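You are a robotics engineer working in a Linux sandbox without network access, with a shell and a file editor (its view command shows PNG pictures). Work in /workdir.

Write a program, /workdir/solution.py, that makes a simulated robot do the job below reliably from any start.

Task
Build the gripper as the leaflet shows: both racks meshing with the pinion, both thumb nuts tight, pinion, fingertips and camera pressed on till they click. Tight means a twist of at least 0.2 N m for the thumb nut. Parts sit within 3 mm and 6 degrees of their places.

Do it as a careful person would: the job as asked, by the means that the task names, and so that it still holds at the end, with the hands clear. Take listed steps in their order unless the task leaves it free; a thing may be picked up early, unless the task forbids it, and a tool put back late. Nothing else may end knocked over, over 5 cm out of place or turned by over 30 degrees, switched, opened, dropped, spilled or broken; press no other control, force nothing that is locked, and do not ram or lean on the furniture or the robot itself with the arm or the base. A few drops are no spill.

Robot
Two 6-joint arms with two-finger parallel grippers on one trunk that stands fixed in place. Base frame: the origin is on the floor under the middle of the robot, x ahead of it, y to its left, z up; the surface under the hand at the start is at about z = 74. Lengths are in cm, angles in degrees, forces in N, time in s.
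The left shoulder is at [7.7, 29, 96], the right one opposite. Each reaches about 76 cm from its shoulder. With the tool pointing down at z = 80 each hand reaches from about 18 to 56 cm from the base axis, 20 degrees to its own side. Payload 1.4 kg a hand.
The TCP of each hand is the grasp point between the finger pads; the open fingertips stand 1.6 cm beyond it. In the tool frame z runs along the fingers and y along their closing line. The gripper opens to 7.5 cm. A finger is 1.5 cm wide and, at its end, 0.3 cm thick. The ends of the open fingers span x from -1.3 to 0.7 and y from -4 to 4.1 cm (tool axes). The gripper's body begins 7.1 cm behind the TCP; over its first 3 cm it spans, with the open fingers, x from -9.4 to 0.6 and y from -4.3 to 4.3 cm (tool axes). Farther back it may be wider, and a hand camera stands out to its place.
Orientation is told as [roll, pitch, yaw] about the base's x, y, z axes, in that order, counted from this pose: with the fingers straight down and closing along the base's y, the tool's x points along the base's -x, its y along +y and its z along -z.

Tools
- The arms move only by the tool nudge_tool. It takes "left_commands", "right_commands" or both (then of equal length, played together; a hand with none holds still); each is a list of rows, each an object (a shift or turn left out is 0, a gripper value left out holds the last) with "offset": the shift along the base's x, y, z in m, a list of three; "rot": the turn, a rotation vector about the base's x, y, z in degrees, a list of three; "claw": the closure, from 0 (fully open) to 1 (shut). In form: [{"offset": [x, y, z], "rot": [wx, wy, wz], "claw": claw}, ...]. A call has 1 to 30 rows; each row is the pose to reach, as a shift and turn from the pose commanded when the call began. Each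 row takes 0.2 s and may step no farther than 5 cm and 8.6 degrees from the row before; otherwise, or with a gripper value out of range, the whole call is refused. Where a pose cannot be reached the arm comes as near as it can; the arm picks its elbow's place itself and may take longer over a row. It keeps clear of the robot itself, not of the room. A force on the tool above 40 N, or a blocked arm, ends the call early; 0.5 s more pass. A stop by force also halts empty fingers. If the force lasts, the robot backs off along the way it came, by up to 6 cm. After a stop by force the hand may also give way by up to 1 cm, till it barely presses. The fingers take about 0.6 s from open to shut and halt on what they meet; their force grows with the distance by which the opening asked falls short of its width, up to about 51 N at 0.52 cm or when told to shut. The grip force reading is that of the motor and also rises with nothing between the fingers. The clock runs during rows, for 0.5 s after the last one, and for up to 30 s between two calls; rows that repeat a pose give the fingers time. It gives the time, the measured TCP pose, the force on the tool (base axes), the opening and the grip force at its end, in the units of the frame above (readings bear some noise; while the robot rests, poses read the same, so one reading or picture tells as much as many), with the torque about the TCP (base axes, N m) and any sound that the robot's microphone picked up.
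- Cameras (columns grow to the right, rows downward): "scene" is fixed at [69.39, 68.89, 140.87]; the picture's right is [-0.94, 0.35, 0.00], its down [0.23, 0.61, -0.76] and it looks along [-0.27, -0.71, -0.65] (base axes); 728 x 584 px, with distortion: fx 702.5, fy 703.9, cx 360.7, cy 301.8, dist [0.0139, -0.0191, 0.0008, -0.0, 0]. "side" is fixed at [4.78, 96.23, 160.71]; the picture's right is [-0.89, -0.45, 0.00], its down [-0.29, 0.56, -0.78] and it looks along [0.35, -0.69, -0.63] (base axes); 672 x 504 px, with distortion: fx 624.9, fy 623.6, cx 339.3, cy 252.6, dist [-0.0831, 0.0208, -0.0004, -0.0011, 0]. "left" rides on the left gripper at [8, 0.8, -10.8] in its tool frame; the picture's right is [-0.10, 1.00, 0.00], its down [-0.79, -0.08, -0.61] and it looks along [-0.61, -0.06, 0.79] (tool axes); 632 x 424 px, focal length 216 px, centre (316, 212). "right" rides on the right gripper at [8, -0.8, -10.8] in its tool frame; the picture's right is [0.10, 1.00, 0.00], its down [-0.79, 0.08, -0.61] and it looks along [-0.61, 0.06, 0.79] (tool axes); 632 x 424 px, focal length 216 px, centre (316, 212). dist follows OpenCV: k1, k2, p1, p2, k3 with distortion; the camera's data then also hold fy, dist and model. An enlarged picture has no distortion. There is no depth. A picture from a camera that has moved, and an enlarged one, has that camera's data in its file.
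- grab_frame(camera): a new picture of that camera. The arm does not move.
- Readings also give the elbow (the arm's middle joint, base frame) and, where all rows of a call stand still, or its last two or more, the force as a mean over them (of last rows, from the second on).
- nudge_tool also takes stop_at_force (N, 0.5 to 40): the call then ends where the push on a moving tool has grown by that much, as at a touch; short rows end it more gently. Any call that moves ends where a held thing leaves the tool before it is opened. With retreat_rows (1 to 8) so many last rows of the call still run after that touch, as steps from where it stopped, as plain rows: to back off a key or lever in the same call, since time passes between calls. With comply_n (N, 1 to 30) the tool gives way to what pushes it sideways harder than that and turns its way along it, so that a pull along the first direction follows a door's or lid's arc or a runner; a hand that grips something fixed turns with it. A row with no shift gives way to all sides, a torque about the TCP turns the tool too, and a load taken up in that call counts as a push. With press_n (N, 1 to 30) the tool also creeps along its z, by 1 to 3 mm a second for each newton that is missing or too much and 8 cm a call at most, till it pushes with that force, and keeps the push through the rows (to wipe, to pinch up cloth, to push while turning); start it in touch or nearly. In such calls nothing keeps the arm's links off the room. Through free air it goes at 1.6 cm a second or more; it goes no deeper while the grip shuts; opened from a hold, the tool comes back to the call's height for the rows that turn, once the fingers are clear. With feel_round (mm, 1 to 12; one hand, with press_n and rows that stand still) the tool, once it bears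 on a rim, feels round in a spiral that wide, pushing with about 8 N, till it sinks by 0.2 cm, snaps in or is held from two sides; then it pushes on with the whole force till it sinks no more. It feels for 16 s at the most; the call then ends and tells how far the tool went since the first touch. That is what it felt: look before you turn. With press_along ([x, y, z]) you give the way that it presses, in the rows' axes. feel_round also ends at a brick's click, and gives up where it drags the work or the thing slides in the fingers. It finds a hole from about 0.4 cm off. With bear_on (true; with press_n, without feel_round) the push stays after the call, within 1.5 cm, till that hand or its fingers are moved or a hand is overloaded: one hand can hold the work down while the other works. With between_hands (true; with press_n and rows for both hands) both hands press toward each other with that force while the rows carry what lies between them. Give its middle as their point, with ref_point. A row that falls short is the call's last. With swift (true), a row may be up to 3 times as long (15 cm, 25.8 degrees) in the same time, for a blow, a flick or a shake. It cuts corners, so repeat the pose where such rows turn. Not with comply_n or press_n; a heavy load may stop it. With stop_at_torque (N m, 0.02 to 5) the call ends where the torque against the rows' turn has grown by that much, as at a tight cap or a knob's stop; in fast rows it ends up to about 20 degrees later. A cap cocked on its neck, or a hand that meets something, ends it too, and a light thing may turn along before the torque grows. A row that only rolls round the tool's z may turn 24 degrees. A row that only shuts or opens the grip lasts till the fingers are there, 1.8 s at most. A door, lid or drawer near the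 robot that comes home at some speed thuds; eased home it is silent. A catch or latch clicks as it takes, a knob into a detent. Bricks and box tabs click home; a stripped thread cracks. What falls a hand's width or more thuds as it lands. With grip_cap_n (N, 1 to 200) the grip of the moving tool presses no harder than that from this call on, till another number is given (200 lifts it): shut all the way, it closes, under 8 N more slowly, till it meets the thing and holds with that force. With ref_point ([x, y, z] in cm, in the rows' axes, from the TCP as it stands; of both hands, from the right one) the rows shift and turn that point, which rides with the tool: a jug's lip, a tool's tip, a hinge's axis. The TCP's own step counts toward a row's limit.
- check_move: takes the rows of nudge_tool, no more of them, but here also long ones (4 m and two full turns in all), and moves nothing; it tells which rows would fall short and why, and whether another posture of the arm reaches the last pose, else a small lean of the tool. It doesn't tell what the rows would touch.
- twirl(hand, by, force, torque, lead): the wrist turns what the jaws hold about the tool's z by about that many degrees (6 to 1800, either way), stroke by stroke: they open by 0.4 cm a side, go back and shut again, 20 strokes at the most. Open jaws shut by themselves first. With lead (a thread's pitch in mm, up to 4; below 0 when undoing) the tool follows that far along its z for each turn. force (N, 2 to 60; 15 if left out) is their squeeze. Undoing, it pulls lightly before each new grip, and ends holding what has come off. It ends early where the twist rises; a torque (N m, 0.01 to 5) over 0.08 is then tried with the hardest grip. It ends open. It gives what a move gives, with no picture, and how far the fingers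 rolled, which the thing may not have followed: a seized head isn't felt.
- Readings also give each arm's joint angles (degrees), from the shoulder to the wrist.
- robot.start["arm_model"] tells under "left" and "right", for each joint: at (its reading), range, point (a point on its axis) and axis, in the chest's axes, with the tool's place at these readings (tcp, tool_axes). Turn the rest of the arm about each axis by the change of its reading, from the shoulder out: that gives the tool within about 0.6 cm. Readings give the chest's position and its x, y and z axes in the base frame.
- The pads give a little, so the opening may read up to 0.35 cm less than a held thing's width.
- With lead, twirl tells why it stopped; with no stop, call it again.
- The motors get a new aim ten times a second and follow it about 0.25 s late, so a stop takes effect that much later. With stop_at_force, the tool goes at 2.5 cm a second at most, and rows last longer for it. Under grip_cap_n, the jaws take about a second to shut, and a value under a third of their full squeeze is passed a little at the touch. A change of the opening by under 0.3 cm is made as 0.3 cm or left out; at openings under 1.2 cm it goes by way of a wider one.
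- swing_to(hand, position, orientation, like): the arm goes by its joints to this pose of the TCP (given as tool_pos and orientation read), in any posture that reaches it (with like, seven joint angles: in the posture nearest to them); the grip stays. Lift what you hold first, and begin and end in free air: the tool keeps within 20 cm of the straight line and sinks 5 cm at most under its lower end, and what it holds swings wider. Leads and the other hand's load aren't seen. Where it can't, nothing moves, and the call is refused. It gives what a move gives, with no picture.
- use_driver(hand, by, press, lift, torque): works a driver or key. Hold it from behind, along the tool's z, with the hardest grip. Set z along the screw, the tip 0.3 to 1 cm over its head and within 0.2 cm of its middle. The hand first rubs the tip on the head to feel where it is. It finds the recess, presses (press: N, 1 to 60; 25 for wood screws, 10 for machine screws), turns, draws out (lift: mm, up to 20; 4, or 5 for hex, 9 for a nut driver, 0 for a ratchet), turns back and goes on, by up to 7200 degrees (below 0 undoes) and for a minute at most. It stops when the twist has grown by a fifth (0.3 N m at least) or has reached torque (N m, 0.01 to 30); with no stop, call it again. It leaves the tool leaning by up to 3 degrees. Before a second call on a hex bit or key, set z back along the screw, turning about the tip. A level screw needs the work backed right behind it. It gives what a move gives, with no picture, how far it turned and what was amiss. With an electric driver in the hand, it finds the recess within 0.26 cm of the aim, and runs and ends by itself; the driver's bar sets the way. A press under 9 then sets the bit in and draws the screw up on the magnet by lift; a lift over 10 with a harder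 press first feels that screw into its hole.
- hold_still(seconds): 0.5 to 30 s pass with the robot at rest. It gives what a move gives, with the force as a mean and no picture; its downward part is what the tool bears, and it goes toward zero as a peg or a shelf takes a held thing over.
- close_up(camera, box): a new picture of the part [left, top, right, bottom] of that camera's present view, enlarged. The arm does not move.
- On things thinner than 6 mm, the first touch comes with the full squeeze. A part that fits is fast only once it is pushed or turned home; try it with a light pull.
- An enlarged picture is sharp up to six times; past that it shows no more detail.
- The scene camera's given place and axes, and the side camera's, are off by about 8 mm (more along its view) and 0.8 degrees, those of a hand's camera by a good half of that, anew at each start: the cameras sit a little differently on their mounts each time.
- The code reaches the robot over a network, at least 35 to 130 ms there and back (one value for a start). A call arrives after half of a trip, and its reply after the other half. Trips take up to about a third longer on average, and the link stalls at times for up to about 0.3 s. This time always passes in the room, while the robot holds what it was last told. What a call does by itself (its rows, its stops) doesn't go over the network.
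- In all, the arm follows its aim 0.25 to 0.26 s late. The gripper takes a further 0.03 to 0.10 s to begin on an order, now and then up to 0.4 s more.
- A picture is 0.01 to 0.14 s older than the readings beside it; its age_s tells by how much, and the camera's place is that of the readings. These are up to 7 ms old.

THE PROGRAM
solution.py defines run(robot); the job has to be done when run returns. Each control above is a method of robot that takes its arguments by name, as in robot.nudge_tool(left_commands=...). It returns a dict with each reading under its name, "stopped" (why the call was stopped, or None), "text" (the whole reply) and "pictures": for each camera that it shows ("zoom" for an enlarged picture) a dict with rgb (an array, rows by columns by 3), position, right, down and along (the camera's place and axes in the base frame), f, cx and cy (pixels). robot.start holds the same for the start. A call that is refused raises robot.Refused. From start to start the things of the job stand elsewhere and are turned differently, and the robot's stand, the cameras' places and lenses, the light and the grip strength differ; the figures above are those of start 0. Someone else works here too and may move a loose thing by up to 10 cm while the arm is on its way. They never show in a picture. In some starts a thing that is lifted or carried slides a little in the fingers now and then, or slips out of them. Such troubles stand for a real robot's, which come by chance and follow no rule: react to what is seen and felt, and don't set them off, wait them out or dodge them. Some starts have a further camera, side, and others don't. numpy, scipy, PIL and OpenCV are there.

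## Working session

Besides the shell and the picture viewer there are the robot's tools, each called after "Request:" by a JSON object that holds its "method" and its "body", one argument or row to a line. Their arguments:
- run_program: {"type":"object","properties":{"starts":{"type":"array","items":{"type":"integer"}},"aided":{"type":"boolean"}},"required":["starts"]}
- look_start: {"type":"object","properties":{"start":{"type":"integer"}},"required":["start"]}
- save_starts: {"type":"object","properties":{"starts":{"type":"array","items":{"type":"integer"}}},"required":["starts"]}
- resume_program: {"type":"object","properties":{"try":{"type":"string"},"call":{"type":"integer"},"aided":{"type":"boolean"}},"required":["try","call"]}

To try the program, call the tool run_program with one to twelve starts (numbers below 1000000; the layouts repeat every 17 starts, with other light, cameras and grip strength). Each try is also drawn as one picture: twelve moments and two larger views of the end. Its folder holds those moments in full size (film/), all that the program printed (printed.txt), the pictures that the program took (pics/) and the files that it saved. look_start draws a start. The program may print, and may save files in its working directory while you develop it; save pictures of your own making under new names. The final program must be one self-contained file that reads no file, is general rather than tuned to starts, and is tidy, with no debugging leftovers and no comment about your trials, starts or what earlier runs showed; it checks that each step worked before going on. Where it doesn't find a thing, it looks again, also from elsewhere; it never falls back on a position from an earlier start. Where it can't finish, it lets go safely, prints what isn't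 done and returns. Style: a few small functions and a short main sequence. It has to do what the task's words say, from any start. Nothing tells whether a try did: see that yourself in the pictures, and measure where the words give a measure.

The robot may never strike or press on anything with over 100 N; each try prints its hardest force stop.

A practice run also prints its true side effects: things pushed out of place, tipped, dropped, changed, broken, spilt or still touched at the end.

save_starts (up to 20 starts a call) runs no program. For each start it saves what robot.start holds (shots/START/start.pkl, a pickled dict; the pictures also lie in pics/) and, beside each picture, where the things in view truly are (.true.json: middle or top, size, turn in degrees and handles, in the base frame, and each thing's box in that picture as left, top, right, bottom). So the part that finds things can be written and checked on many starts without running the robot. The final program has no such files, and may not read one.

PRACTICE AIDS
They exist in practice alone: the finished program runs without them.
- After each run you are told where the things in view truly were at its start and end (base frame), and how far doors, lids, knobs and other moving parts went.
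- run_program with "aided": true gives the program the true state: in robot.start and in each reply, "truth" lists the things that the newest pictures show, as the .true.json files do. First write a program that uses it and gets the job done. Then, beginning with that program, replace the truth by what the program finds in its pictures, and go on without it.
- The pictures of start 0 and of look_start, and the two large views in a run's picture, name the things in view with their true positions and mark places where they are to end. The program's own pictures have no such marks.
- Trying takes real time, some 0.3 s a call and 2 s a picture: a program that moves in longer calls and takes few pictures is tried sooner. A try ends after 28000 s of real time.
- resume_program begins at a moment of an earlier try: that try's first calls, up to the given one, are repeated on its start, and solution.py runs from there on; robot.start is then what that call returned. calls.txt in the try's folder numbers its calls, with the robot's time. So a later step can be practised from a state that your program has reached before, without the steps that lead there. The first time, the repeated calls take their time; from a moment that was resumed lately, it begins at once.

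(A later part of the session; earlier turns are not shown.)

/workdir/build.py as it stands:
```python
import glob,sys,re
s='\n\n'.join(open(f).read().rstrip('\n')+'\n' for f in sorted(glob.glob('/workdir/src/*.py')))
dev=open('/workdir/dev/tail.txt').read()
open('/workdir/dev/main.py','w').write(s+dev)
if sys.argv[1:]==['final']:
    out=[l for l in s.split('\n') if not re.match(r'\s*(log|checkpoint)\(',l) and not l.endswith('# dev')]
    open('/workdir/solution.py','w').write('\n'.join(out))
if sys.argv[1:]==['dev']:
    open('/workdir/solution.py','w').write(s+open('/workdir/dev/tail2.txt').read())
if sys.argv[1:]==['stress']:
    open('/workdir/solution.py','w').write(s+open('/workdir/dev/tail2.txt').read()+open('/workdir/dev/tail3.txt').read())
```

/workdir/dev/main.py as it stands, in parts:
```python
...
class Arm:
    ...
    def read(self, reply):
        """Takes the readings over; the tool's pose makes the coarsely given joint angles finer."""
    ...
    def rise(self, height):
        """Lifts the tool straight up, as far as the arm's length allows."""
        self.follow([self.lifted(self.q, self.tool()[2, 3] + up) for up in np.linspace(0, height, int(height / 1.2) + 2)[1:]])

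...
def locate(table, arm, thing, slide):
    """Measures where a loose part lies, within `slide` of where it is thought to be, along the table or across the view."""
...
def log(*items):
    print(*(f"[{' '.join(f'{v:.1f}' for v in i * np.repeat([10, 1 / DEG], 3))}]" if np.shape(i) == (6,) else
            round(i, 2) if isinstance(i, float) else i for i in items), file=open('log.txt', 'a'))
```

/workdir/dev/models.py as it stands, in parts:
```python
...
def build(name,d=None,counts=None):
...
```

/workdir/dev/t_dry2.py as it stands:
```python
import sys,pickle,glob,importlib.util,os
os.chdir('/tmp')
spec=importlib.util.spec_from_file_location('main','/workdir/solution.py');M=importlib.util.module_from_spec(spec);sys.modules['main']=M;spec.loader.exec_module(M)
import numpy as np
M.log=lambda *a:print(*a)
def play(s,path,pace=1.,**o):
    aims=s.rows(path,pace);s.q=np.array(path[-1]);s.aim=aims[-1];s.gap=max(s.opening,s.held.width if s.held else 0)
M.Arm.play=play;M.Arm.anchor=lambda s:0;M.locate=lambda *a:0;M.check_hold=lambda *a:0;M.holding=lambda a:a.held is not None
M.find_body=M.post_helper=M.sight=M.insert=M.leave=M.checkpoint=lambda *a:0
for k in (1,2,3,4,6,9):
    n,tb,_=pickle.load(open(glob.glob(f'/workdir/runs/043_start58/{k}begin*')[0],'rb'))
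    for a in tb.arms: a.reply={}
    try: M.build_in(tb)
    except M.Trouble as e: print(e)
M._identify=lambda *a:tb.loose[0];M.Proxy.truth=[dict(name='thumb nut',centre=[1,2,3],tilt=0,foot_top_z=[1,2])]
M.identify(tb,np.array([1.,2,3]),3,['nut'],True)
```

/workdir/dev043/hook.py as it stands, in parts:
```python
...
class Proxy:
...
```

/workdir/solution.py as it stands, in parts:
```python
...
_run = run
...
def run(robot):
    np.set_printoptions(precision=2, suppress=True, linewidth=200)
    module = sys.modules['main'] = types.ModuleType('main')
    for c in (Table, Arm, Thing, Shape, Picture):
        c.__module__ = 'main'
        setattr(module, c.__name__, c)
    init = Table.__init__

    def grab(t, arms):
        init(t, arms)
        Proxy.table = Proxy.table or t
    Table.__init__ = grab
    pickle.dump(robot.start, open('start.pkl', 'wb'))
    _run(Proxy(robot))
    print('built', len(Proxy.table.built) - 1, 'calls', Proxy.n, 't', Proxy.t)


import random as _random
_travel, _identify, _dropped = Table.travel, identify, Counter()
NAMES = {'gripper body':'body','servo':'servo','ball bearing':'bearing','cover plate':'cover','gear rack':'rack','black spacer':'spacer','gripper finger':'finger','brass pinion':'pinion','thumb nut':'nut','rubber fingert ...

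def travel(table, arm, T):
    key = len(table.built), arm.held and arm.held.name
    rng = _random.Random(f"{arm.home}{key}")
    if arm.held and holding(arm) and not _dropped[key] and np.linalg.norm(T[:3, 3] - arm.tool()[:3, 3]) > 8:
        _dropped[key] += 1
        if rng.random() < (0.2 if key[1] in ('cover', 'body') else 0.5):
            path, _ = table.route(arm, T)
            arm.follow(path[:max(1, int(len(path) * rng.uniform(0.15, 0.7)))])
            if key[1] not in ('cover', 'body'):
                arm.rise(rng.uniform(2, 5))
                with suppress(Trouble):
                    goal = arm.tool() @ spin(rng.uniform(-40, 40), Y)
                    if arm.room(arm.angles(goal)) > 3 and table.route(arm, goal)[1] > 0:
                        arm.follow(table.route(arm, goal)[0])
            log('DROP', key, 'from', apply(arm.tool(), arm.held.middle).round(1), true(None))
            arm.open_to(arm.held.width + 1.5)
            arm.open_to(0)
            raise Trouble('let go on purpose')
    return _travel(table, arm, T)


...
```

```bash
cd /workdir && python3 - <<'E'
s=open('dev/tail2.txt').read()
s=s.replace("if np.shape(i) == (6,) else","if isinstance(i, np.ndarray) and i.shape == (6,) else")
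s=s.replace("    _run(Proxy(robot))\n","    try:\n        _run(Proxy(robot))\n    except Exception as e:\n        import traceback\n        log(traceback.format_exc())\n        print('CRASH', repr(e)[:100])\n")
open('dev/tail2.txt','w').write(s)
s=open('dev/tail3.txt').read()
s=s.replace("arm.rise(rng.uniform(2, 5))","arm.rise(rng.uniform(0.3, 2))")
open('dev/tail3.txt','w').write(s)
E
sed -i '/^M.log=/d' dev/t_dry2.py; python3 build.py stress; rm -f /tmp/log.txt; python3 dev/t_dry2.py; tail -4 /tmp/log.txt; for d in runs/044_*; do grep -A8 DROP $d/log.txt | grep -E 'DROP|identify'; done | cut -c1-150
```

```text
let go on purpose
let go on purpose
let go on purpose
== nut left 1 w 2.5 at [23. 24. 75.] lean 0 1
settled [0.0 -0.0 0.0 0.0 -0.0 0.0]
DROP (9, 'nut') from [22.8 23.5 80.4] call 0 t 0
FOUND ('tip', [40.1, -11.1, 74.8], [-1.0, 0.01, -0.01]) TRUTH [('nut', [1, 2, 3], 0, [1, 2])] call 0 t 0
DROP (2, 'pinion') from [33.6 -0.2 85.9] call 189 t 341.3
identify [31.2 -1.1 74.8] 2.91 [('pinion', 3.9)]
DROP (3, 'bearing') from [25.4  7.9 90.6] call 222 t 390.6
identify [23.3  9.5 74.8] 2.1 [('bearing', 0.6), ('bearing', 0.5)]
identify [23.3  9.5 74.8] 2.1 [('bearing', 1.3), ('bearing', 0.9)]
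identify [22.7 11.5 73.5] 2.1 [('bearing', 1.9), ('bearing', 1.6)]
DROP (1, 'servo') from [36.8 12.7 83.9] call 139 t 314.9
identify [44.6  3.4 74.8] 4.3 [('servo', 10.0), ('servo', 9.0)]
identify [44.   3.6 74.6] 4.3 [('servo', 9.6), ('servo', 8.0)]
DROP (3, 'bearing') from [37.4 32.8 83.6] call 247 t 433.3
identify [35.8 33.3 74.8] 2.88 [('bearing', 2.5), ('bearing', 2.4)]
DROP (1, 'servo') from [27.7 12.8 89.5] call 137 t 330.1
identify [27.2 18.1 74.8] 5.34 [('servo', 0.2), ('servo', -0.1)]
identify [27.2 18.1 74.8] 5.34 []
identify [31.9  6.  74.8] 4.48 []
identify [31.9  6.  74.8] 4.48 []
DROP (4, 'rack') from [39.3 23.2 90.6] call 326 t 568.6
identify [36.2 16.  74.8] 6.06 [('rack', 9.0), ('rack', 9.0)]
DROP (3, 'bearing') from [36.4 25.6 84.7] call 233 t 393.3
identify [33.  25.6 74.8] 2.86 [('bearing', 1.6), ('bearing', 1.6)]
DROP (1, 'body') from [30.  10.1 79.5] call 104 t 224.6
identify [30.6 10.8 74.8] 8.45 [('body', 35.9), ('body', 34.6)]
DROP (1, 'servo') from [51.5 28.7 91.5] call 135 t 310.1
identify [65.1 20.9 74.8] 4.97 [('servo', 5.2), ('servo', 4.6)]
identify [66.9 20.5 74.5] 4.97 [('servo', 6.5), ('servo', 5.1)]
DROP (4, 'rack') from [46.2 39.8 89.6] call 331 t 557.7
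identify [52.4 43.1 74.8] 5.67 [('rack', 13.0), ('rack', 7.2)]
DROP (1, 'servo') from [40.1 18.9 91.5] call 134 t 299.6
identify [33.5 12.4 74.8] 3.83 []
identify [33.5 12.4 74.8] 3.83 [('servo', 0.3), ('servo', 0.0)]
identify [30.9 18.  74.8] 3.23 [('servo', 0.5), ('servo', 0.5)]
identify [30.9 18.  74.8] 3.23 []
DROP (1, 'servo') from [53.4 17.3 85.8] call 144 t 322.7
identify [54.1 17.5 74.8] 4.07 [('servo', 9.0), ('servo', 9.0)]
```

Request:
{"method": "run_program", "body": {
  "starts": [66,67,68,69,70,71,72,73,74,75,76,77],
  "aided": true
}}

```text
start 66: the program ran to its end; ended at 3823 s after 2586 calls; force stops 0; side effects: none; picture: runs/045_start66/film.png
truly, at the start (base frame, cm): gripper body middle [56.9, 15.0, 77.8], turned 0.0 degrees; servo middle [59.2, 23.8, 76.2], turned -37.0 degrees; ball bearing middle [37.8, 31.1, 75.5], turned -107.0 degrees; cover plate middle [62.1, 3.2, 75.7], turned 14.0 degrees; gear rack middle [34.5, 25.0, 76.4], turned -172.0 degrees; black spacer middle [66.2, 30.2, 75.1], turned -98.0 degrees; gripper finger middle [57.5, -21.2, 77.0], turned 57.0 degrees; gear rack middle [47.8, 25.5, 76.4], turned 27.0 degrees; black spacer middle [35.8, 36.2, 75.1], turned -138.0 degrees; gripper finger middle [56.2, -8.3, 77.0], turned 98.0 degrees; brass pinion middle [32.8, 6.3, 74.9], turned 44.0 degrees; thumb nut middle [38.4, 13.3, 74.6], turned 24.0 degrees; rubber fingertip middle [43.1, 0.6, 74.7], turned 102.0 degrees; thumb nut middle [48.2, -9.7, 74.6], turned 166.0 degrees; rubber fingertip middle [49.7, -18.3, 74.7], turned 95.0 degrees; wrist camera middle [44.1, 36.3, 74.8], turned 74.0 degrees
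truly, at the end (base frame, cm): gripper body middle [35.4, -9.3, 77.8], turned 45.0 degrees; servo middle [35.4, -7.9, 76.7], turned 45.0 degrees; ball bearing middle [34.7, -8.6, 79.7], turned -45.0 degrees; cover plate middle [34.7, -8.6, 79.8], turned 45.0 degrees; gear rack middle [36.1, -9.5, 79.1], turned -135.0 degrees; black spacer middle [31.0, -12.2, 78.3], turned -176.0 degrees; gripper finger middle [36.7, -7.6, 83.2], turned -135.0 degrees; gear rack middle [33.1, -7.7, 79.1], turned 45.0 degrees; black spacer middle [38.4, -5.0, 78.3], turned -9.0 degrees; gripper finger middle [32.4, -9.5, 83.2], turned 43.0 degrees; brass pinion middle [34.7, -8.6, 79.3], turned 89.0 degrees; thumb nut middle [31.0, -12.2, 80.8], turned 173.0 degrees; rubber fingertip middle [36.1, -7.0, 85.4], turned 45.0 degrees; thumb nut middle [38.4, -4.9, 80.8], turned 5.0 degrees; rubber fingertip middle [33.0, -10.1, 85.4], turned 45.0 degrees; wrist camera middle [37.5, -11.4, 77.4], turned -134.0 degrees
built 15 calls 2586 t 3822.5

start 67: the program ran to its end; ended at 1527 s after 911 calls; force stops 0; side effects: none; picture: runs/045_start67/film.png
truly, at the start (base frame, cm): gripper body middle [39.9, 4.9, 77.8], turned 7.0 degrees; servo middle [52.8, 12.6, 76.2], turned -10.0 degrees; ball bearing middle [21.1, 10.5, 75.5], turned -73.0 degrees; cover plate middle [43.7, -9.4, 75.7], turned -13.0 degrees; gear rack middle [32.1, 29.3, 76.4], turned -52.0 degrees; black spacer middle [48.8, 27.4, 75.1], turned 114.0 degrees; gripper finger middle [37.0, -39.6, 77.0], turned 16.0 degrees; gear rack middle [41.5, 15.8, 76.4], turned -122.0 degrees; black spacer middle [58.3, 35.4, 75.1], turned 132.0 degrees; gripper finger middle [27.6, -4.8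, 77.0], turned 115.0 degrees; brass pinion middle [53.2, 6.2, 74.9], turned -73.0 degrees; thumb nut middle [21.5, 16.1, 74.6], turned -28.0 degrees; rubber fingertip middle [28.9, 14.6, 74.7], turned 94.0 degrees; thumb nut middle [34.2, 13.4, 74.6], turned 71.0 degrees; rubber fingertip middle [48.1, -30.7, 74.7], turned 129.0 degrees; wrist camera middle [42.0, 23.7, 74.8], turned -105.0 degrees
truly, at the end (base frame, cm): gripper body middle [33.9, -18.9, 77.8], turned -21.0 degrees; servo middle [35.2, -18.4, 76.7], turned -21.0 degrees; ball bearing middle [34.3, -18.0, 79.7], turned -7.0 degrees; cover plate middle [43.7, -9.4, 75.7], turned -13.0 degrees; gear rack middle [34.6, -16.3, 79.1], turned -21.0 degrees; black spacer middle [39.1, -19.9, 78.3], turned -12.0 degrees; gripper finger middle [37.0, -39.6, 77.0], turned 16.0 degrees; gear rack middle [34.0, -19.8, 79.1], turned 159.0 degrees; black spacer middle [56.4, 28.4, 74.6], turned 179.0 degrees; gripper finger middle [26.7, -5.4, 77.0], turned 111.0 degrees; brass pinion middle [34.3, -18.1, 79.3], turned 91.0 degrees; thumb nut middle [21.5, 16.1, 74.6], turned -28.0 degrees; rubber fingertip middle [28.9, 14.6, 74.7], turned 94.0 degrees; thumb nut middle [34.2, 13.4, 74.6], turned 71.0 degrees; rubber fingertip middle [48.1, -30.7, 74.7], turned 129.0 degrees; wrist camera middle [42.0, 23.7, 74.8], turned -105.0 degrees
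Not done, since there is no way to bring the spacer to its seat: spacer, cover, nut, nut, finger, finger, tip, tip, camera
built 6 calls 911 t 1526.5

start 68: the program ran to its end; ended at 1943 s after 1797 calls; force stops 0; side effects: none; picture: runs/045_start68/film.png
truly, at the start (base frame, cm): gripper body middle [48.7, 13.7, 77.8], turned -6.0 degrees; servo middle [28.4, 26.9, 76.2], turned 175.0 degrees; ball bearing middle [43.9, 23.8, 75.5], turned -61.0 degrees; cover plate middle [42.3, -5.3, 75.7], turned 12.0 degrees; gear rack middle [62.2, 8.8, 76.4], turned 173.0 degrees; black spacer middle [62.6, 23.7, 75.1], turned 83.0 degrees; gripper finger middle [44.4, -17.9, 77.0], turned 67.0 degrees; gear rack middle [38.5, 37.7, 76.4], turned 85.0 degrees; black spacer middle [48.1, 28.9, 75.1], turned -94.0 degrees; gripper finger middle [56.6, -5.5, 77.0], turned 88.0 degrees; brass pinion middle [32.0, 0.2, 74.9], turned -159.0 degrees; thumb nut middle [34.0, 10.2, 74.6], turned -147.0 degrees; rubber fingertip middle [37.3, -14.3, 74.7], turned -119.0 degrees; thumb nut middle [63.0, -6.6, 74.6], turned 66.0 degrees; rubber fingertip middle [47.9, -31.1, 74.7], turned -46.0 degrees; wrist camera middle [38.3, 20.7, 74.8], turned 76.0 degrees
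truly, at the end (base frame, cm): gripper body middle [38.5, -22.8, 77.8], turned 162.0 degrees; servo middle [35.1, -37.7, 76.2], turned -97.0 degrees; ball bearing middle [43.9, 23.8, 75.5], turned -61.0 degrees; cover plate middle [42.3, -5.3, 75.7], turned 12.0 degrees; gear rack middle [62.2, 8.8, 76.4], turned 173.0 degrees; black spacer middle [62.6, 23.7, 75.1], turned 83.0 degrees; gripper finger middle [44.4, -17.9, 77.0], turned 67.0 degrees; gear rack middle [38.5, 37.7, 76.4], turned 85.0 degrees; black spacer middle [48.1, 28.9, 75.1], turned -94.0 degrees; gripper finger middle [56.6, -5.5, 77.0], turned 88.0 degrees; brass pinion middle [32.0, 0.2, 74.9], turned -159.0 degrees; thumb nut middle [34.0, 10.2, 74.6], turned -147.0 degrees; rubber fingertip middle [37.3, -14.3, 74.7], turned -119.0 degrees; thumb nut middle [63.0, -6.6, 74.6], turned 66.0 degrees; rubber fingertip middle [47.9, -31.1, 74.7], turned -46.0 degrees; wrist camera middle [38.3, 20.7, 74.8], turned 76.0 degrees
Not done, since the servo does not go home: servo, pinion, bearing, rack, rack, spacer, spacer, cover, nut, nut, finger, finger, tip, tip, camera
built 0 calls 1797 t 1943.3

start 69: the program ran to its end; ended at 1462 s after 714 calls; force stops 0; side effects: grip rack1 on the floor; picture: runs/045_start69/film.png
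truly, at the start (base frame, cm): gripper body middle [42.8, 17.0, 77.8], turned -23.0 degrees; servo middle [57.5, 26.6, 76.2], turned -172.0 degrees; ball bearing middle [39.0, 35.4, 75.5], turned -63.0 degrees; cover plate middle [44.3, 2.2, 75.7], turned 10.0 degrees; gear rack middle [52.0, 33.6, 76.4], turned -144.0 degrees; black spacer middle [31.4, 4.0, 75.1], turned -82.0 degrees; gripper finger middle [50.6, -13.6, 77.0], turned -89.0 degrees; gear rack middle [27.7, 25.5, 76.4], turned -65.0 degrees; black spacer middle [53.9, 45.4, 75.1], turned -179.0 degrees; gripper finger middle [56.6, 11.3, 77.0], turned -57.0 degrees; brass pinion middle [49.5, 42.4, 74.9], turned -126.0 degrees; thumb nut middle [51.6, -8.4, 74.6], turned 66.0 degrees; rubber fingertip middle [40.1, -6.1, 74.7], turned -31.0 degrees; thumb nut middle [32.1, 18.8, 74.6], turned 87.0 degrees; rubber fingertip middle [62.5, -4.7, 74.7], turned -56.0 degrees; wrist camera middle [58.5, 35.1, 74.8], turned 56.0 degrees
truly, at the end (base frame, cm): gripper body middle [42.8, 17.0, 77.8], turned -23.0 degrees; servo middle [44.0, 17.5, 76.7], turned -24.0 degrees; ball bearing middle [43.1, 17.9, 79.7], turned -90.0 degrees; cover plate middle [44.3, 2.2, 75.7], turned 10.0 degrees; gear rack middle [42.7, 16.1, 79.1], turned 156.0 degrees; black spacer middle [31.4, 4.0, 75.1], turned -82.0 degrees; gripper finger middle [50.6, -13.6, 77.0], turned -89.0 degrees; gear rack middle [41.2, -30.0, 0.6], turned -89.0 degrees; black spacer middle [53.9, 45.4, 75.1], turned -179.0 degrees; gripper finger middle [56.6, 11.3, 77.0], turned -57.0 degrees; brass pinion middle [43.1, 17.9, 79.3], turned 179.0 degrees; thumb nut middle [51.6, -8.4, 74.6], turned 66.0 degrees; rubber fingertip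 middle [40.1, -6.1, 74.7], turned -31.0 degrees; thumb nut middle [32.1, 18.8, 74.6], turned 87.0 degrees; rubber fingertip middle [62.5, -4.7, 74.7], turned -56.0 degrees; wrist camera middle [58.5, 35.1, 74.8], turned 56.0 degrees
Not done, since the rack is not to be found: rack, spacer, spacer, cover, nut, nut, finger, finger, tip, tip, camera
built 4 calls 714 t 1462.0

start 70: the program ran to its end; ended at 435 s after 170 calls; force stops 0; side effects: none; picture: runs/045_start70/film.png
truly, at the start (base frame, cm): gripper body middle [42.4, 6.4, 77.8], turned 95.0 degrees; servo middle [19.2, 18.3, 76.2], turned -134.0 degrees; ball bearing middle [31.4, 20.1, 75.5], turned -87.0 degrees; cover plate middle [37.6, -13.4, 75.7], turned 21.0 degrees; gear rack middle [37.7, 26.6, 76.4], turned -72.0 degrees; black spacer middle [22.4, -8.3, 75.1], turned -41.0 degrees; gripper finger middle [28.2, 4.6, 77.0], turned -169.0 degrees; gear rack middle [27.2, 15.8, 76.4], turned -179.0 degrees; black spacer middle [44.2, 32.2, 75.1], turned -70.0 degrees; gripper finger middle [35.1, -30.2, 77.0], turned 83.0 degrees; brass pinion middle [37.1, 16.9, 74.9], turned 140.0 degrees; thumb nut middle [22.5, 8.3, 74.6], turned 122.0 degrees; rubber fingertip middle [51.4, -12.7, 74.7], turned -119.0 degrees; thumb nut middle [28.3, -1.3, 74.6], turned -4.0 degrees; rubber fingertip middle [17.6, -4.4, 74.7], turned -50.0 degrees; wrist camera middle [50.6, -4.8, 74.8], turned -73.0 degrees
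truly, at the end (base frame, cm): gripper body middle [38.9, 6.0, 77.8], turned -120.0 degrees; servo middle [18.3, 16.6, 75.0], turned 38.0 degrees; ball bearing middle [31.4, 20.1, 75.5], turned -87.0 degrees; cover plate middle [37.6, -13.4, 75.7], turned 21.0 degrees; gear rack middle [37.7, 26.6, 76.4], turned -72.0 degrees; black spacer middle [22.4, -8.3, 75.1], turned -41.0 degrees; gripper finger middle [28.2, 4.6, 77.0], turned -169.0 degrees; gear rack middle [27.2, 18.4, 74.7], turned -176.0 degrees; black spacer middle [44.2, 32.2, 75.1], turned -70.0 degrees; gripper finger middle [35.1, -30.2, 77.0], turned 83.0 degrees; brass pinion middle [37.1, 16.9, 74.9], turned 140.0 degrees; thumb nut middle [22.5, 8.3, 74.6], turned 122.0 degrees; rubber fingertip middle [51.4, -12.7, 74.7], turned -119.0 degrees; thumb nut middle [28.3, -1.3, 74.6], turned -4.0 degrees; rubber fingertip middle [17.6, -4.4, 74.7], turned -50.0 degrees; wrist camera middle [50.6, -4.8, 74.8], turned -73.0 degrees
Not done, since there is no way to bring the servo to its seat: servo, pinion, bearing, rack, rack, spacer, spacer, cover, nut, nut, finger, finger, tip, tip, camera
built 0 calls 170 t 434.5

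start 71: the program ran to its end; ended at 2862 s after 1524 calls; force stops 0; side effects: none; picture: runs/045_start71/film.png
truly, at the start (base frame, cm): gripper body middle [29.1, -3.1, 77.8], turned -94.0 degrees; servo middle [23.4, 22.1, 76.2], turned -11.0 degrees; ball bearing middle [37.3, 13.3, 75.5], turned -68.0 degrees; cover plate middle [42.1, -6.7, 75.7], turned 34.0 degrees; gear rack middle [42.4, 21.3, 76.4], turned -175.0 degrees; black spacer middle [56.1, 12.2, 75.1], turned 57.0 degrees; gripper finger middle [56.9, -6.6, 77.0], turned -38.0 degrees; gear rack middle [46.6, 4.9, 76.4], turned -59.0 degrees; black spacer middle [39.8, 7.1, 75.1], turned -128.0 degrees; gripper finger middle [23.3, -21.5, 77.0], turned -14.0 degrees; brass pinion middle [21.3, 4.4, 74.9], turned -50.0 degrees; thumb nut middle [35.4, -23.9, 74.6], turned -3.0 degrees; rubber fingertip middle [55.6, -21.0, 74.7], turned -36.0 degrees; thumb nut middle [22.5, 14.2, 74.6], turned -106.0 degrees; rubber fingertip middle [35.6, -16.3, 74.7], turned -98.0 degrees; wrist camera middle [35.2, 18.9, 74.8], turned 2.0 degrees
truly, at the end (base frame, cm): gripper body middle [36.1, 28.8, 77.8], turned 177.0 degrees; servo middle [35.0, 27.9, 76.7], turned 177.0 degrees; ball bearing middle [36.0, 27.9, 79.7], turned -178.0 degrees; cover plate middle [36.1, 27.8, 79.8], turned -3.0 degrees; gear rack middle [35.7, 29.5, 79.1], turned -2.0 degrees; black spacer middle [41.2, 27.6, 78.3], turned -12.0 degrees; gripper finger middle [56.9, -6.6, 77.0], turned -38.0 degrees; gear rack middle [36.3, 26.1, 79.1], turned 178.0 degrees; black spacer middle [30.8, 28.1, 78.3], turned 125.0 degrees; gripper finger middle [23.3, -21.5, 77.0], turned -14.0 degrees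; brass pinion middle [36.0, 27.8, 79.3], turned -70.0 degrees; thumb nut middle [30.9, 28.1, 80.8], turned -54.0 degrees; rubber fingertip middle [55.6, -21.0, 74.7], turned -36.0 degrees; thumb nut middle [-22.7, 2.0, 5.8], turned 53.0 degrees; rubber fingertip middle [35.6, -16.3, 74.7], turned -98.0 degrees; wrist camera middle [34.8, 17.9, 74.8], turned -4.0 degrees
Not done, since the nut is not to be found: nut, finger, finger, tip, tip, camera
built 9 calls 1524 t 2861.8

start 72: the program ran to its end; ended at 2745 s after 1768 calls; force stops 0; side effects: none; picture: runs/045_start72/film.png
truly, at the start (base frame, cm): gripper body middle [41.0, 16.3, 77.8], turned 5.0 degrees; servo middle [46.1, 36.2, 76.2], turned -102.0 degrees; ball bearing middle [33.5, 28.0, 75.5], turned -115.0 degrees; cover plate middle [48.5, -5.4, 75.7], turned -29.0 degrees; gear rack middle [58.9, 11.4, 76.4], turned -71.0 degrees; black spacer middle [58.6, 18.8, 75.1], turned 150.0 degrees; gripper finger middle [29.0, 20.8, 77.0], turned -106.0 degrees; gear rack middle [45.3, 28.5, 76.4], turned -71.0 degrees; black spacer middle [49.6, 43.8, 75.1], turned 62.0 degrees; gripper finger middle [42.1, -18.9, 77.0], turned 40.0 degrees; brass pinion middle [64.0, 23.9, 74.9], turned 134.0 degrees; thumb nut middle [38.0, 8.4, 74.6], turned -108.0 degrees; rubber fingertip middle [52.7, -15.6, 74.7], turned 125.0 degrees; thumb nut middle [61.3, 0.5, 74.6], turned 75.0 degrees; rubber fingertip middle [64.0, -13.7, 74.7], turned -177.0 degrees; wrist camera middle [34.7, -0.6, 74.8], turned 37.0 degrees
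truly, at the end (base frame, cm): gripper body middle [40.2, 18.1, 77.8], turned 0.0 degrees; servo middle [41.2, 19.1, 76.7], turned 0.0 degrees; ball bearing middle [40.2, 19.1, 79.7], turned 75.0 degrees; cover plate middle [40.2, 19.1, 79.8], turned 1.0 degrees; gear rack middle [40.5, 17.4, 79.1], turned -179.0 degrees; black spacer middle [45.4, 19.2, 78.3], turned -162.0 degrees; gripper finger middle [42.3, 18.3, 83.2], turned -177.0 degrees; gear rack middle [39.7, 20.8, 79.1], turned 1.0 degrees; black spacer middle [35.1, 19.0, 78.3], turned -5.0 degrees; gripper finger middle [37.9, 19.9, 83.2], turned -1.0 degrees; brass pinion middle [40.2, 19.1, 79.3], turned 157.0 degrees; thumb nut middle [45.4, 19.1, 80.8], turned -71.0 degrees; rubber fingertip middle [42.2, 19.1, 85.4], turned 3.0 degrees; thumb nut middle [35.0, 19.0, 80.8], turned 100.0 degrees; rubber fingertip middle [37.9, 19.1, 85.4], turned -1.0 degrees; wrist camera middle [40.3, 15.1, 77.4], turned 2.0 degrees
built 15 calls 1768 t 2745.3

start 73: the program ran to its end; ended at 3084 s after 1923 calls; force stops 0; side effects: grip tip1 on the floor; picture: runs/045_start73/film.png
truly, at the start (base frame, cm): gripper body middle [28.7, 16.3, 77.8], turned -86.0 degrees; servo middle [32.5, 47.7, 76.2], turned -83.0 degrees; ball bearing middle [38.0, 27.2, 75.5], turned -87.0 degrees; cover plate middle [56.8, -0.8, 75.7], turned -5.0 degrees; gear rack middle [46.9, 33.5, 76.4], turned 83.0 degrees; black spacer middle [45.8, 10.6, 75.1], turned 36.0 degrees; gripper finger middle [56.9, 9.7, 77.0], turned 92.0 degrees; gear rack middle [45.5, 19.7, 76.4], turned 113.0 degrees; black spacer middle [53.0, 42.5, 75.1], turned -85.0 degrees; gripper finger middle [56.1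, -17.1, 77.0], turned -91.0 degrees; brass pinion middle [38.3, 14.6, 74.9], turned -28.0 degrees; thumb nut middle [46.8, -21.6, 74.6], turned 170.0 degrees; rubber fingertip middle [48.3, -14.2, 74.7], turned -67.0 degrees; thumb nut middle [38.5, -4.9, 74.6], turned 93.0 degrees; rubber fingertip middle [45.2, -8.1, 74.7], turned -147.0 degrees; wrist camera middle [63.5, 30.7, 74.8], turned -96.0 degrees
truly, at the end (base frame, cm): gripper body middle [30.7, 11.3, 77.8], turned -27.0 degrees; servo middle [32.0, 11.7, 76.7], turned -27.0 degrees; ball bearing middle [31.1, 12.2, 79.7], turned -131.0 degrees; cover plate middle [31.1, 12.2, 79.8], turned -27.0 degrees; gear rack middle [31.5, 13.9, 79.1], turned -27.0 degrees; black spacer middle [35.7, 9.8, 78.3], turned 45.0 degrees; gripper finger middle [32.5, 10.4, 83.2], turned 154.0 degrees; gear rack middle [30.6, 10.5, 79.1], turned 153.0 degrees; black spacer middle [26.5, 14.5, 78.3], turned 10.0 degrees; gripper finger middle [29.4, 13.9, 83.2], turned -28.0 degrees; brass pinion middle [31.1, 12.2, 79.3], turned -50.0 degrees; thumb nut middle [26.5, 14.5, 80.8], turned -50.0 degrees; rubber fingertip middle [32.9, 11.2, 85.4], turned -26.0 degrees; thumb nut middle [35.7, 9.7, 80.8], turned -138.0 degrees; rubber fingertip middle [-35.1, -46.5, 0.7], turned -139.0 degrees; wrist camera middle [63.5, 30.7, 74.8], turned -96.0 degrees
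Not done, since the tip is not to be found: tip, camera
built 13 calls 1923 t 3084.4

start 74: the program ran to its end; ended at 2881 s after 1938 calls; force stops 0; side effects: none; picture: runs/045_start74/film.png
truly, at the start (base frame, cm): gripper body middle [30.3, 6.5, 77.8], turned -85.0 degrees; servo middle [53.1, 33.3, 76.2], turned 71.0 degrees; ball bearing middle [38.5, 24.9, 75.5], turned -118.0 degrees; cover plate middle [44.7, -6.8, 75.7], turned 13.0 degrees; gear rack middle [47.5, 19.6, 76.4], turned -37.0 degrees; black spacer middle [50.6, 2.4, 75.1], turned 103.0 degrees; gripper finger middle [60.2, -19.5, 77.0], turned 18.0 degrees; gear rack middle [68.9, 34.1, 76.4], turned -20.0 degrees; black spacer middle [36.3, 16.3, 75.1], turned -167.0 degrees; gripper finger middle [60.6, -1.9, 77.0], turned -30.0 degrees; brass pinion middle [59.9, 17.9, 74.9], turned 100.0 degrees; thumb nut middle [37.4, -17.3, 74.6], turned -134.0 degrees; rubber fingertip middle [27.0, -12.4, 74.7], turned -116.0 degrees; thumb nut middle [64.0, 4.0, 74.6], turned -122.0 degrees; rubber fingertip middle [53.4, 6.5, 74.7], turned 9.0 degrees; wrist camera middle [44.3, 44.6, 74.8], turned 19.0 degrees
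truly, at the end (base frame, cm): gripper body middle [37.6, 8.4, 77.8], turned 24.0 degrees; servo middle [38.1, 9.7, 76.7], turned 25.0 degrees; ball bearing middle [37.2, 9.3, 79.7], turned -137.0 degrees; cover plate middle [37.2, 9.2, 79.8], turned 25.0 degrees; gear rack middle [37.9, 7.7, 79.1], turned -155.0 degrees; black spacer middle [32.5, 7.1, 78.3], turned -162.0 degrees; gripper finger middle [34.7, 9.1, 83.2], turned 24.0 degrees; gear rack middle [36.1, 10.6, 79.1], turned 24.0 degrees; black spacer middle [41.9, 11.4, 78.3], turned -10.0 degrees; gripper finger middle [39.1, 9.3, 83.2], turned -155.0 degrees; brass pinion middle [37.2, 9.2, 79.3], turned 115.0 degrees; thumb nut middle [32.5, 7.1, 80.8], turned 169.0 degrees; rubber fingertip middle [38.7, 10.0, 85.4], turned -155.0 degrees; thumb nut middle [42.0, 11.4, 80.8], turned 121.0 degrees; rubber fingertip middle [35.1, 8.4, 85.4], turned 24.0 degrees; wrist camera middle [38.9, 5.6, 77.4], turned 25.0 degrees
built 15 calls 1938 t 2881.3

start 75: the program ran to its end; ended at 1067 s after 698 calls; force stops 0; side effects: none; picture: runs/045_start75/film.png
truly, at the start (base frame, cm): gripper body middle [39.0, 20.5, 77.8], turned 119.0 degrees; servo middle [28.2, 40.9, 76.2], turned 92.0 degrees; ball bearing middle [27.2, 31.7, 75.5], turned -65.0 degrees; cover plate middle [36.2, 6.9, 75.7], turned -2.0 degrees; gear rack middle [46.7, 39.1, 76.4], turned 62.0 degrees; black spacer middle [38.5, 45.3, 75.1], turned -174.0 degrees; gripper finger middle [54.9, 15.6, 77.0], turned -87.0 degrees; gear rack middle [56.4, 37.1, 76.4], turned -87.0 degrees; black spacer middle [49.8, 23.1, 75.1], turned -166.0 degrees; gripper finger middle [57.1, -8.0, 77.0], turned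 -55.0 degrees; brass pinion middle [40.1, 53.4, 74.9], turned 79.0 degrees; thumb nut middle [23.3, 23.2, 74.6], turned -121.0 degrees; rubber fingertip middle [39.9, -11.5, 74.7], turned -160.0 degrees; thumb nut middle [21.5, 18.0, 74.6], turned 17.0 degrees; rubber fingertip middle [31.5, -7.1, 74.7], turned -28.0 degrees; wrist camera middle [46.1, 31.9, 74.8], turned 101.0 degrees
truly, at the end (base frame, cm): gripper body middle [37.6, 18.3, 77.8], turned 179.0 degrees; servo middle [36.5, 17.3, 76.7], turned 179.0 degrees; ball bearing middle [37.5, 17.3, 79.7], turned 132.0 degrees; cover plate middle [37.2, 11.6, 75.4], turned -1.0 degrees; gear rack middle [37.9, 15.6, 79.1], turned 179.0 degrees; black spacer middle [42.7, 17.3, 78.3], turned 95.0 degrees; gripper finger middle [54.9, 15.6, 77.0], turned -87.0 degrees; gear rack middle [37.1, 19.1, 79.1], turned -1.0 degrees; black spacer middle [32.3, 17.4, 78.3], turned 165.0 degrees; gripper finger middle [57.1, -8.0, 77.0], turned -55.0 degrees; brass pinion middle [37.5, 17.3, 79.3], turned -46.0 degrees; thumb nut middle [23.3, 23.2, 74.6], turned -121.0 degrees; rubber fingertip middle [39.9, -11.5, 74.7], turned -160.0 degrees; thumb nut middle [21.5, 18.0, 74.6], turned 17.0 degrees; rubber fingertip middle [31.5, -7.1, 74.7], turned -28.0 degrees; wrist camera middle [46.1, 31.9, 74.8], turned 101.0 degrees
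Not done, since there is no way to bring the cover to its seat: cover, nut, nut, finger, finger, tip, tip, camera
built 7 calls 698 t 1066.8

start 76: the program ran to its end; ended at 3111 s after 2218 calls; force stops 0; side effects: none; picture: runs/045_start76/film.png
truly, at the start (base frame, cm): gripper body middle [37.3, 6.3, 77.8], turned 4.0 degrees; servo middle [27.2, 42.0, 76.2], turned -148.0 degrees; ball bearing middle [36.4, 27.1, 75.5], turned -89.0 degrees; cover plate middle [34.9, -5.3, 75.7], turned -28.0 degrees; gear rack middle [44.6, 34.1, 76.4], turned 119.0 degrees; black spacer middle [43.9, 28.3, 75.1], turned 85.0 degrees; gripper finger middle [49.1, 19.6, 77.0], turned 173.0 degrees; gear rack middle [30.6, 17.2, 76.4], turned -115.0 degrees; black spacer middle [59.5, 41.2, 75.1], turned 173.0 degrees; gripper finger middle [31.1, -16.3, 77.0], turned -160.0 degrees; brass pinion middle [44.2, 20.6, 74.9], turned -44.0 degrees; thumb nut middle [49.9, -26.1, 74.6], turned 84.0 degrees; rubber fingertip middle [34.8, -27.2, 74.7], turned -103.0 degrees; thumb nut middle [53.1, -8.0, 74.6], turned 50.0 degrees; rubber fingertip middle [47.8, -13.4, 74.7], turned 111.0 degrees; wrist camera middle [38.6, 17.4, 74.8], turned 110.0 degrees
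truly, at the end (base frame, cm): gripper body middle [36.5, 7.6, 77.8], turned 1.0 degrees; servo middle [37.5, 8.5, 76.7], turned 1.0 degrees; ball bearing middle [36.5, 8.6, 79.7], turned 73.0 degrees; cover plate middle [36.5, 8.5, 79.8], turned 1.0 degrees; gear rack middle [36.0, 10.3, 79.1], turned 1.0 degrees; black spacer middle [41.7, 8.6, 78.3], turned 52.0 degrees; gripper finger middle [38.6, 7.8, 83.2], turned -178.0 degrees; gear rack middle [36.9, 6.8, 79.1], turned -179.0 degrees; black spacer middle [31.4, 8.4, 78.3], turned 130.0 degrees; gripper finger middle [34.2, 9.4, 83.2], turned 0.0 degrees; brass pinion middle [36.5, 8.5, 79.3], turned -179.0 degrees; thumb nut middle [31.3, 8.4, 80.8], turned 146.0 degrees; rubber fingertip middle [34.2, 8.6, 85.4], turned 0.0 degrees; thumb nut middle [41.7, 8.6, 80.8], turned -8.0 degrees; rubber fingertip middle [38.6, 8.6, 85.4], turned 1.0 degrees; wrist camera middle [36.6, 4.6, 77.4], turned -179.0 degrees
built 15 calls 2218 t 3111.1

start 77: the program ran to its end; ended at 3384 s after 1995 calls; force stops 0; side effects: none; picture: runs/045_start77/film.png
truly, at the start (base frame, cm): gripper body middle [45.5, 14.4, 77.8], turned -66.0 degrees; servo middle [55.7, 9.8, 76.2], turned 82.0 degrees; ball bearing middle [28.3, 25.4, 75.5], turned -97.0 degrees; cover plate middle [50.8, -3.9, 75.7], turned 11.0 degrees; gear rack middle [59.8, 44.0, 76.4], turned -14.0 degrees; black spacer middle [49.9, 40.7, 75.1], turned 94.0 degrees; gripper finger middle [52.8, -12.9, 77.0], turned -50.0 degrees; gear rack middle [34.8, 43.3, 76.4], turned -109.0 degrees; black spacer middle [43.6, 25.1, 75.1], turned 40.0 degrees; gripper finger middle [63.6, 8.4, 77.0], turned 155.0 degrees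; brass pinion middle [29.9, 37.5, 74.9], turned 115.0 degrees; thumb nut middle [39.2, -21.8, 74.6], turned 129.0 degrees; rubber fingertip middle [34.2, 29.1, 74.7], turned -159.0 degrees; thumb nut middle [35.7, 22.8, 74.6], turned -27.0 degrees; rubber fingertip middle [32.9, 1.7, 74.7], turned -91.0 degrees; wrist camera middle [49.4, 36.1, 74.8], turned 179.0 degrees
truly, at the end (base frame, cm): gripper body middle [37.1, 12.2, 77.8], turned -179.0 degrees; servo middle [36.1, 11.2, 76.7], turned -179.0 degrees; ball bearing middle [37.1, 11.2, 79.7], turned 9.0 degrees; cover plate middle [37.2, 11.3, 79.8], turned 1.0 degrees; gear rack middle [37.5, 9.6, 79.1], turned -179.0 degrees; black spacer middle [42.3, 11.3, 78.3], turned -148.0 degrees; gripper finger middle [39.3, 10.5, 83.2], turned -178.0 degrees; gear rack middle [36.7, 12.9, 79.1], turned 1.0 degrees; black spacer middle [32.0, 11.2, 78.3], turned -110.0 degrees; gripper finger middle [34.9, 12.0, 83.2], turned 1.0 degrees; brass pinion middle [37.1, 11.2, 79.3], turned -90.0 degrees; thumb nut middle [42.4, 11.3, 80.8], turned 65.0 degrees; rubber fingertip middle [34.9, 11.1, 85.4], turned -179.0 degrees; thumb nut middle [32.0, 11.2, 80.8], turned 85.0 degrees; rubber fingertip middle [39.2, 11.3, 85.4], turned 1.0 degrees; wrist camera middle [37.1, 15.2, 77.4], turned -180.0 degrees
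built 15 calls 1995 t 3384.0
```

```bash
cd /workdir && python3 build.py final && cp -r src src_045 && mkdir -p dev045 && cp dev/main.py dev045/ && cp dev043/{hook,replay,rec,plot}.py dev045/ ; wc -l src/*.py solution.py
```

```text
   275 src/a_geo.py
   200 src/b_vis.py
   320 src/c_arm.py
   156 src/d_world.py
   421 src/e_find.py
   240 src/f_plan.py
   323 src/g_job.py
  1921 solution.py
  3856 total
```

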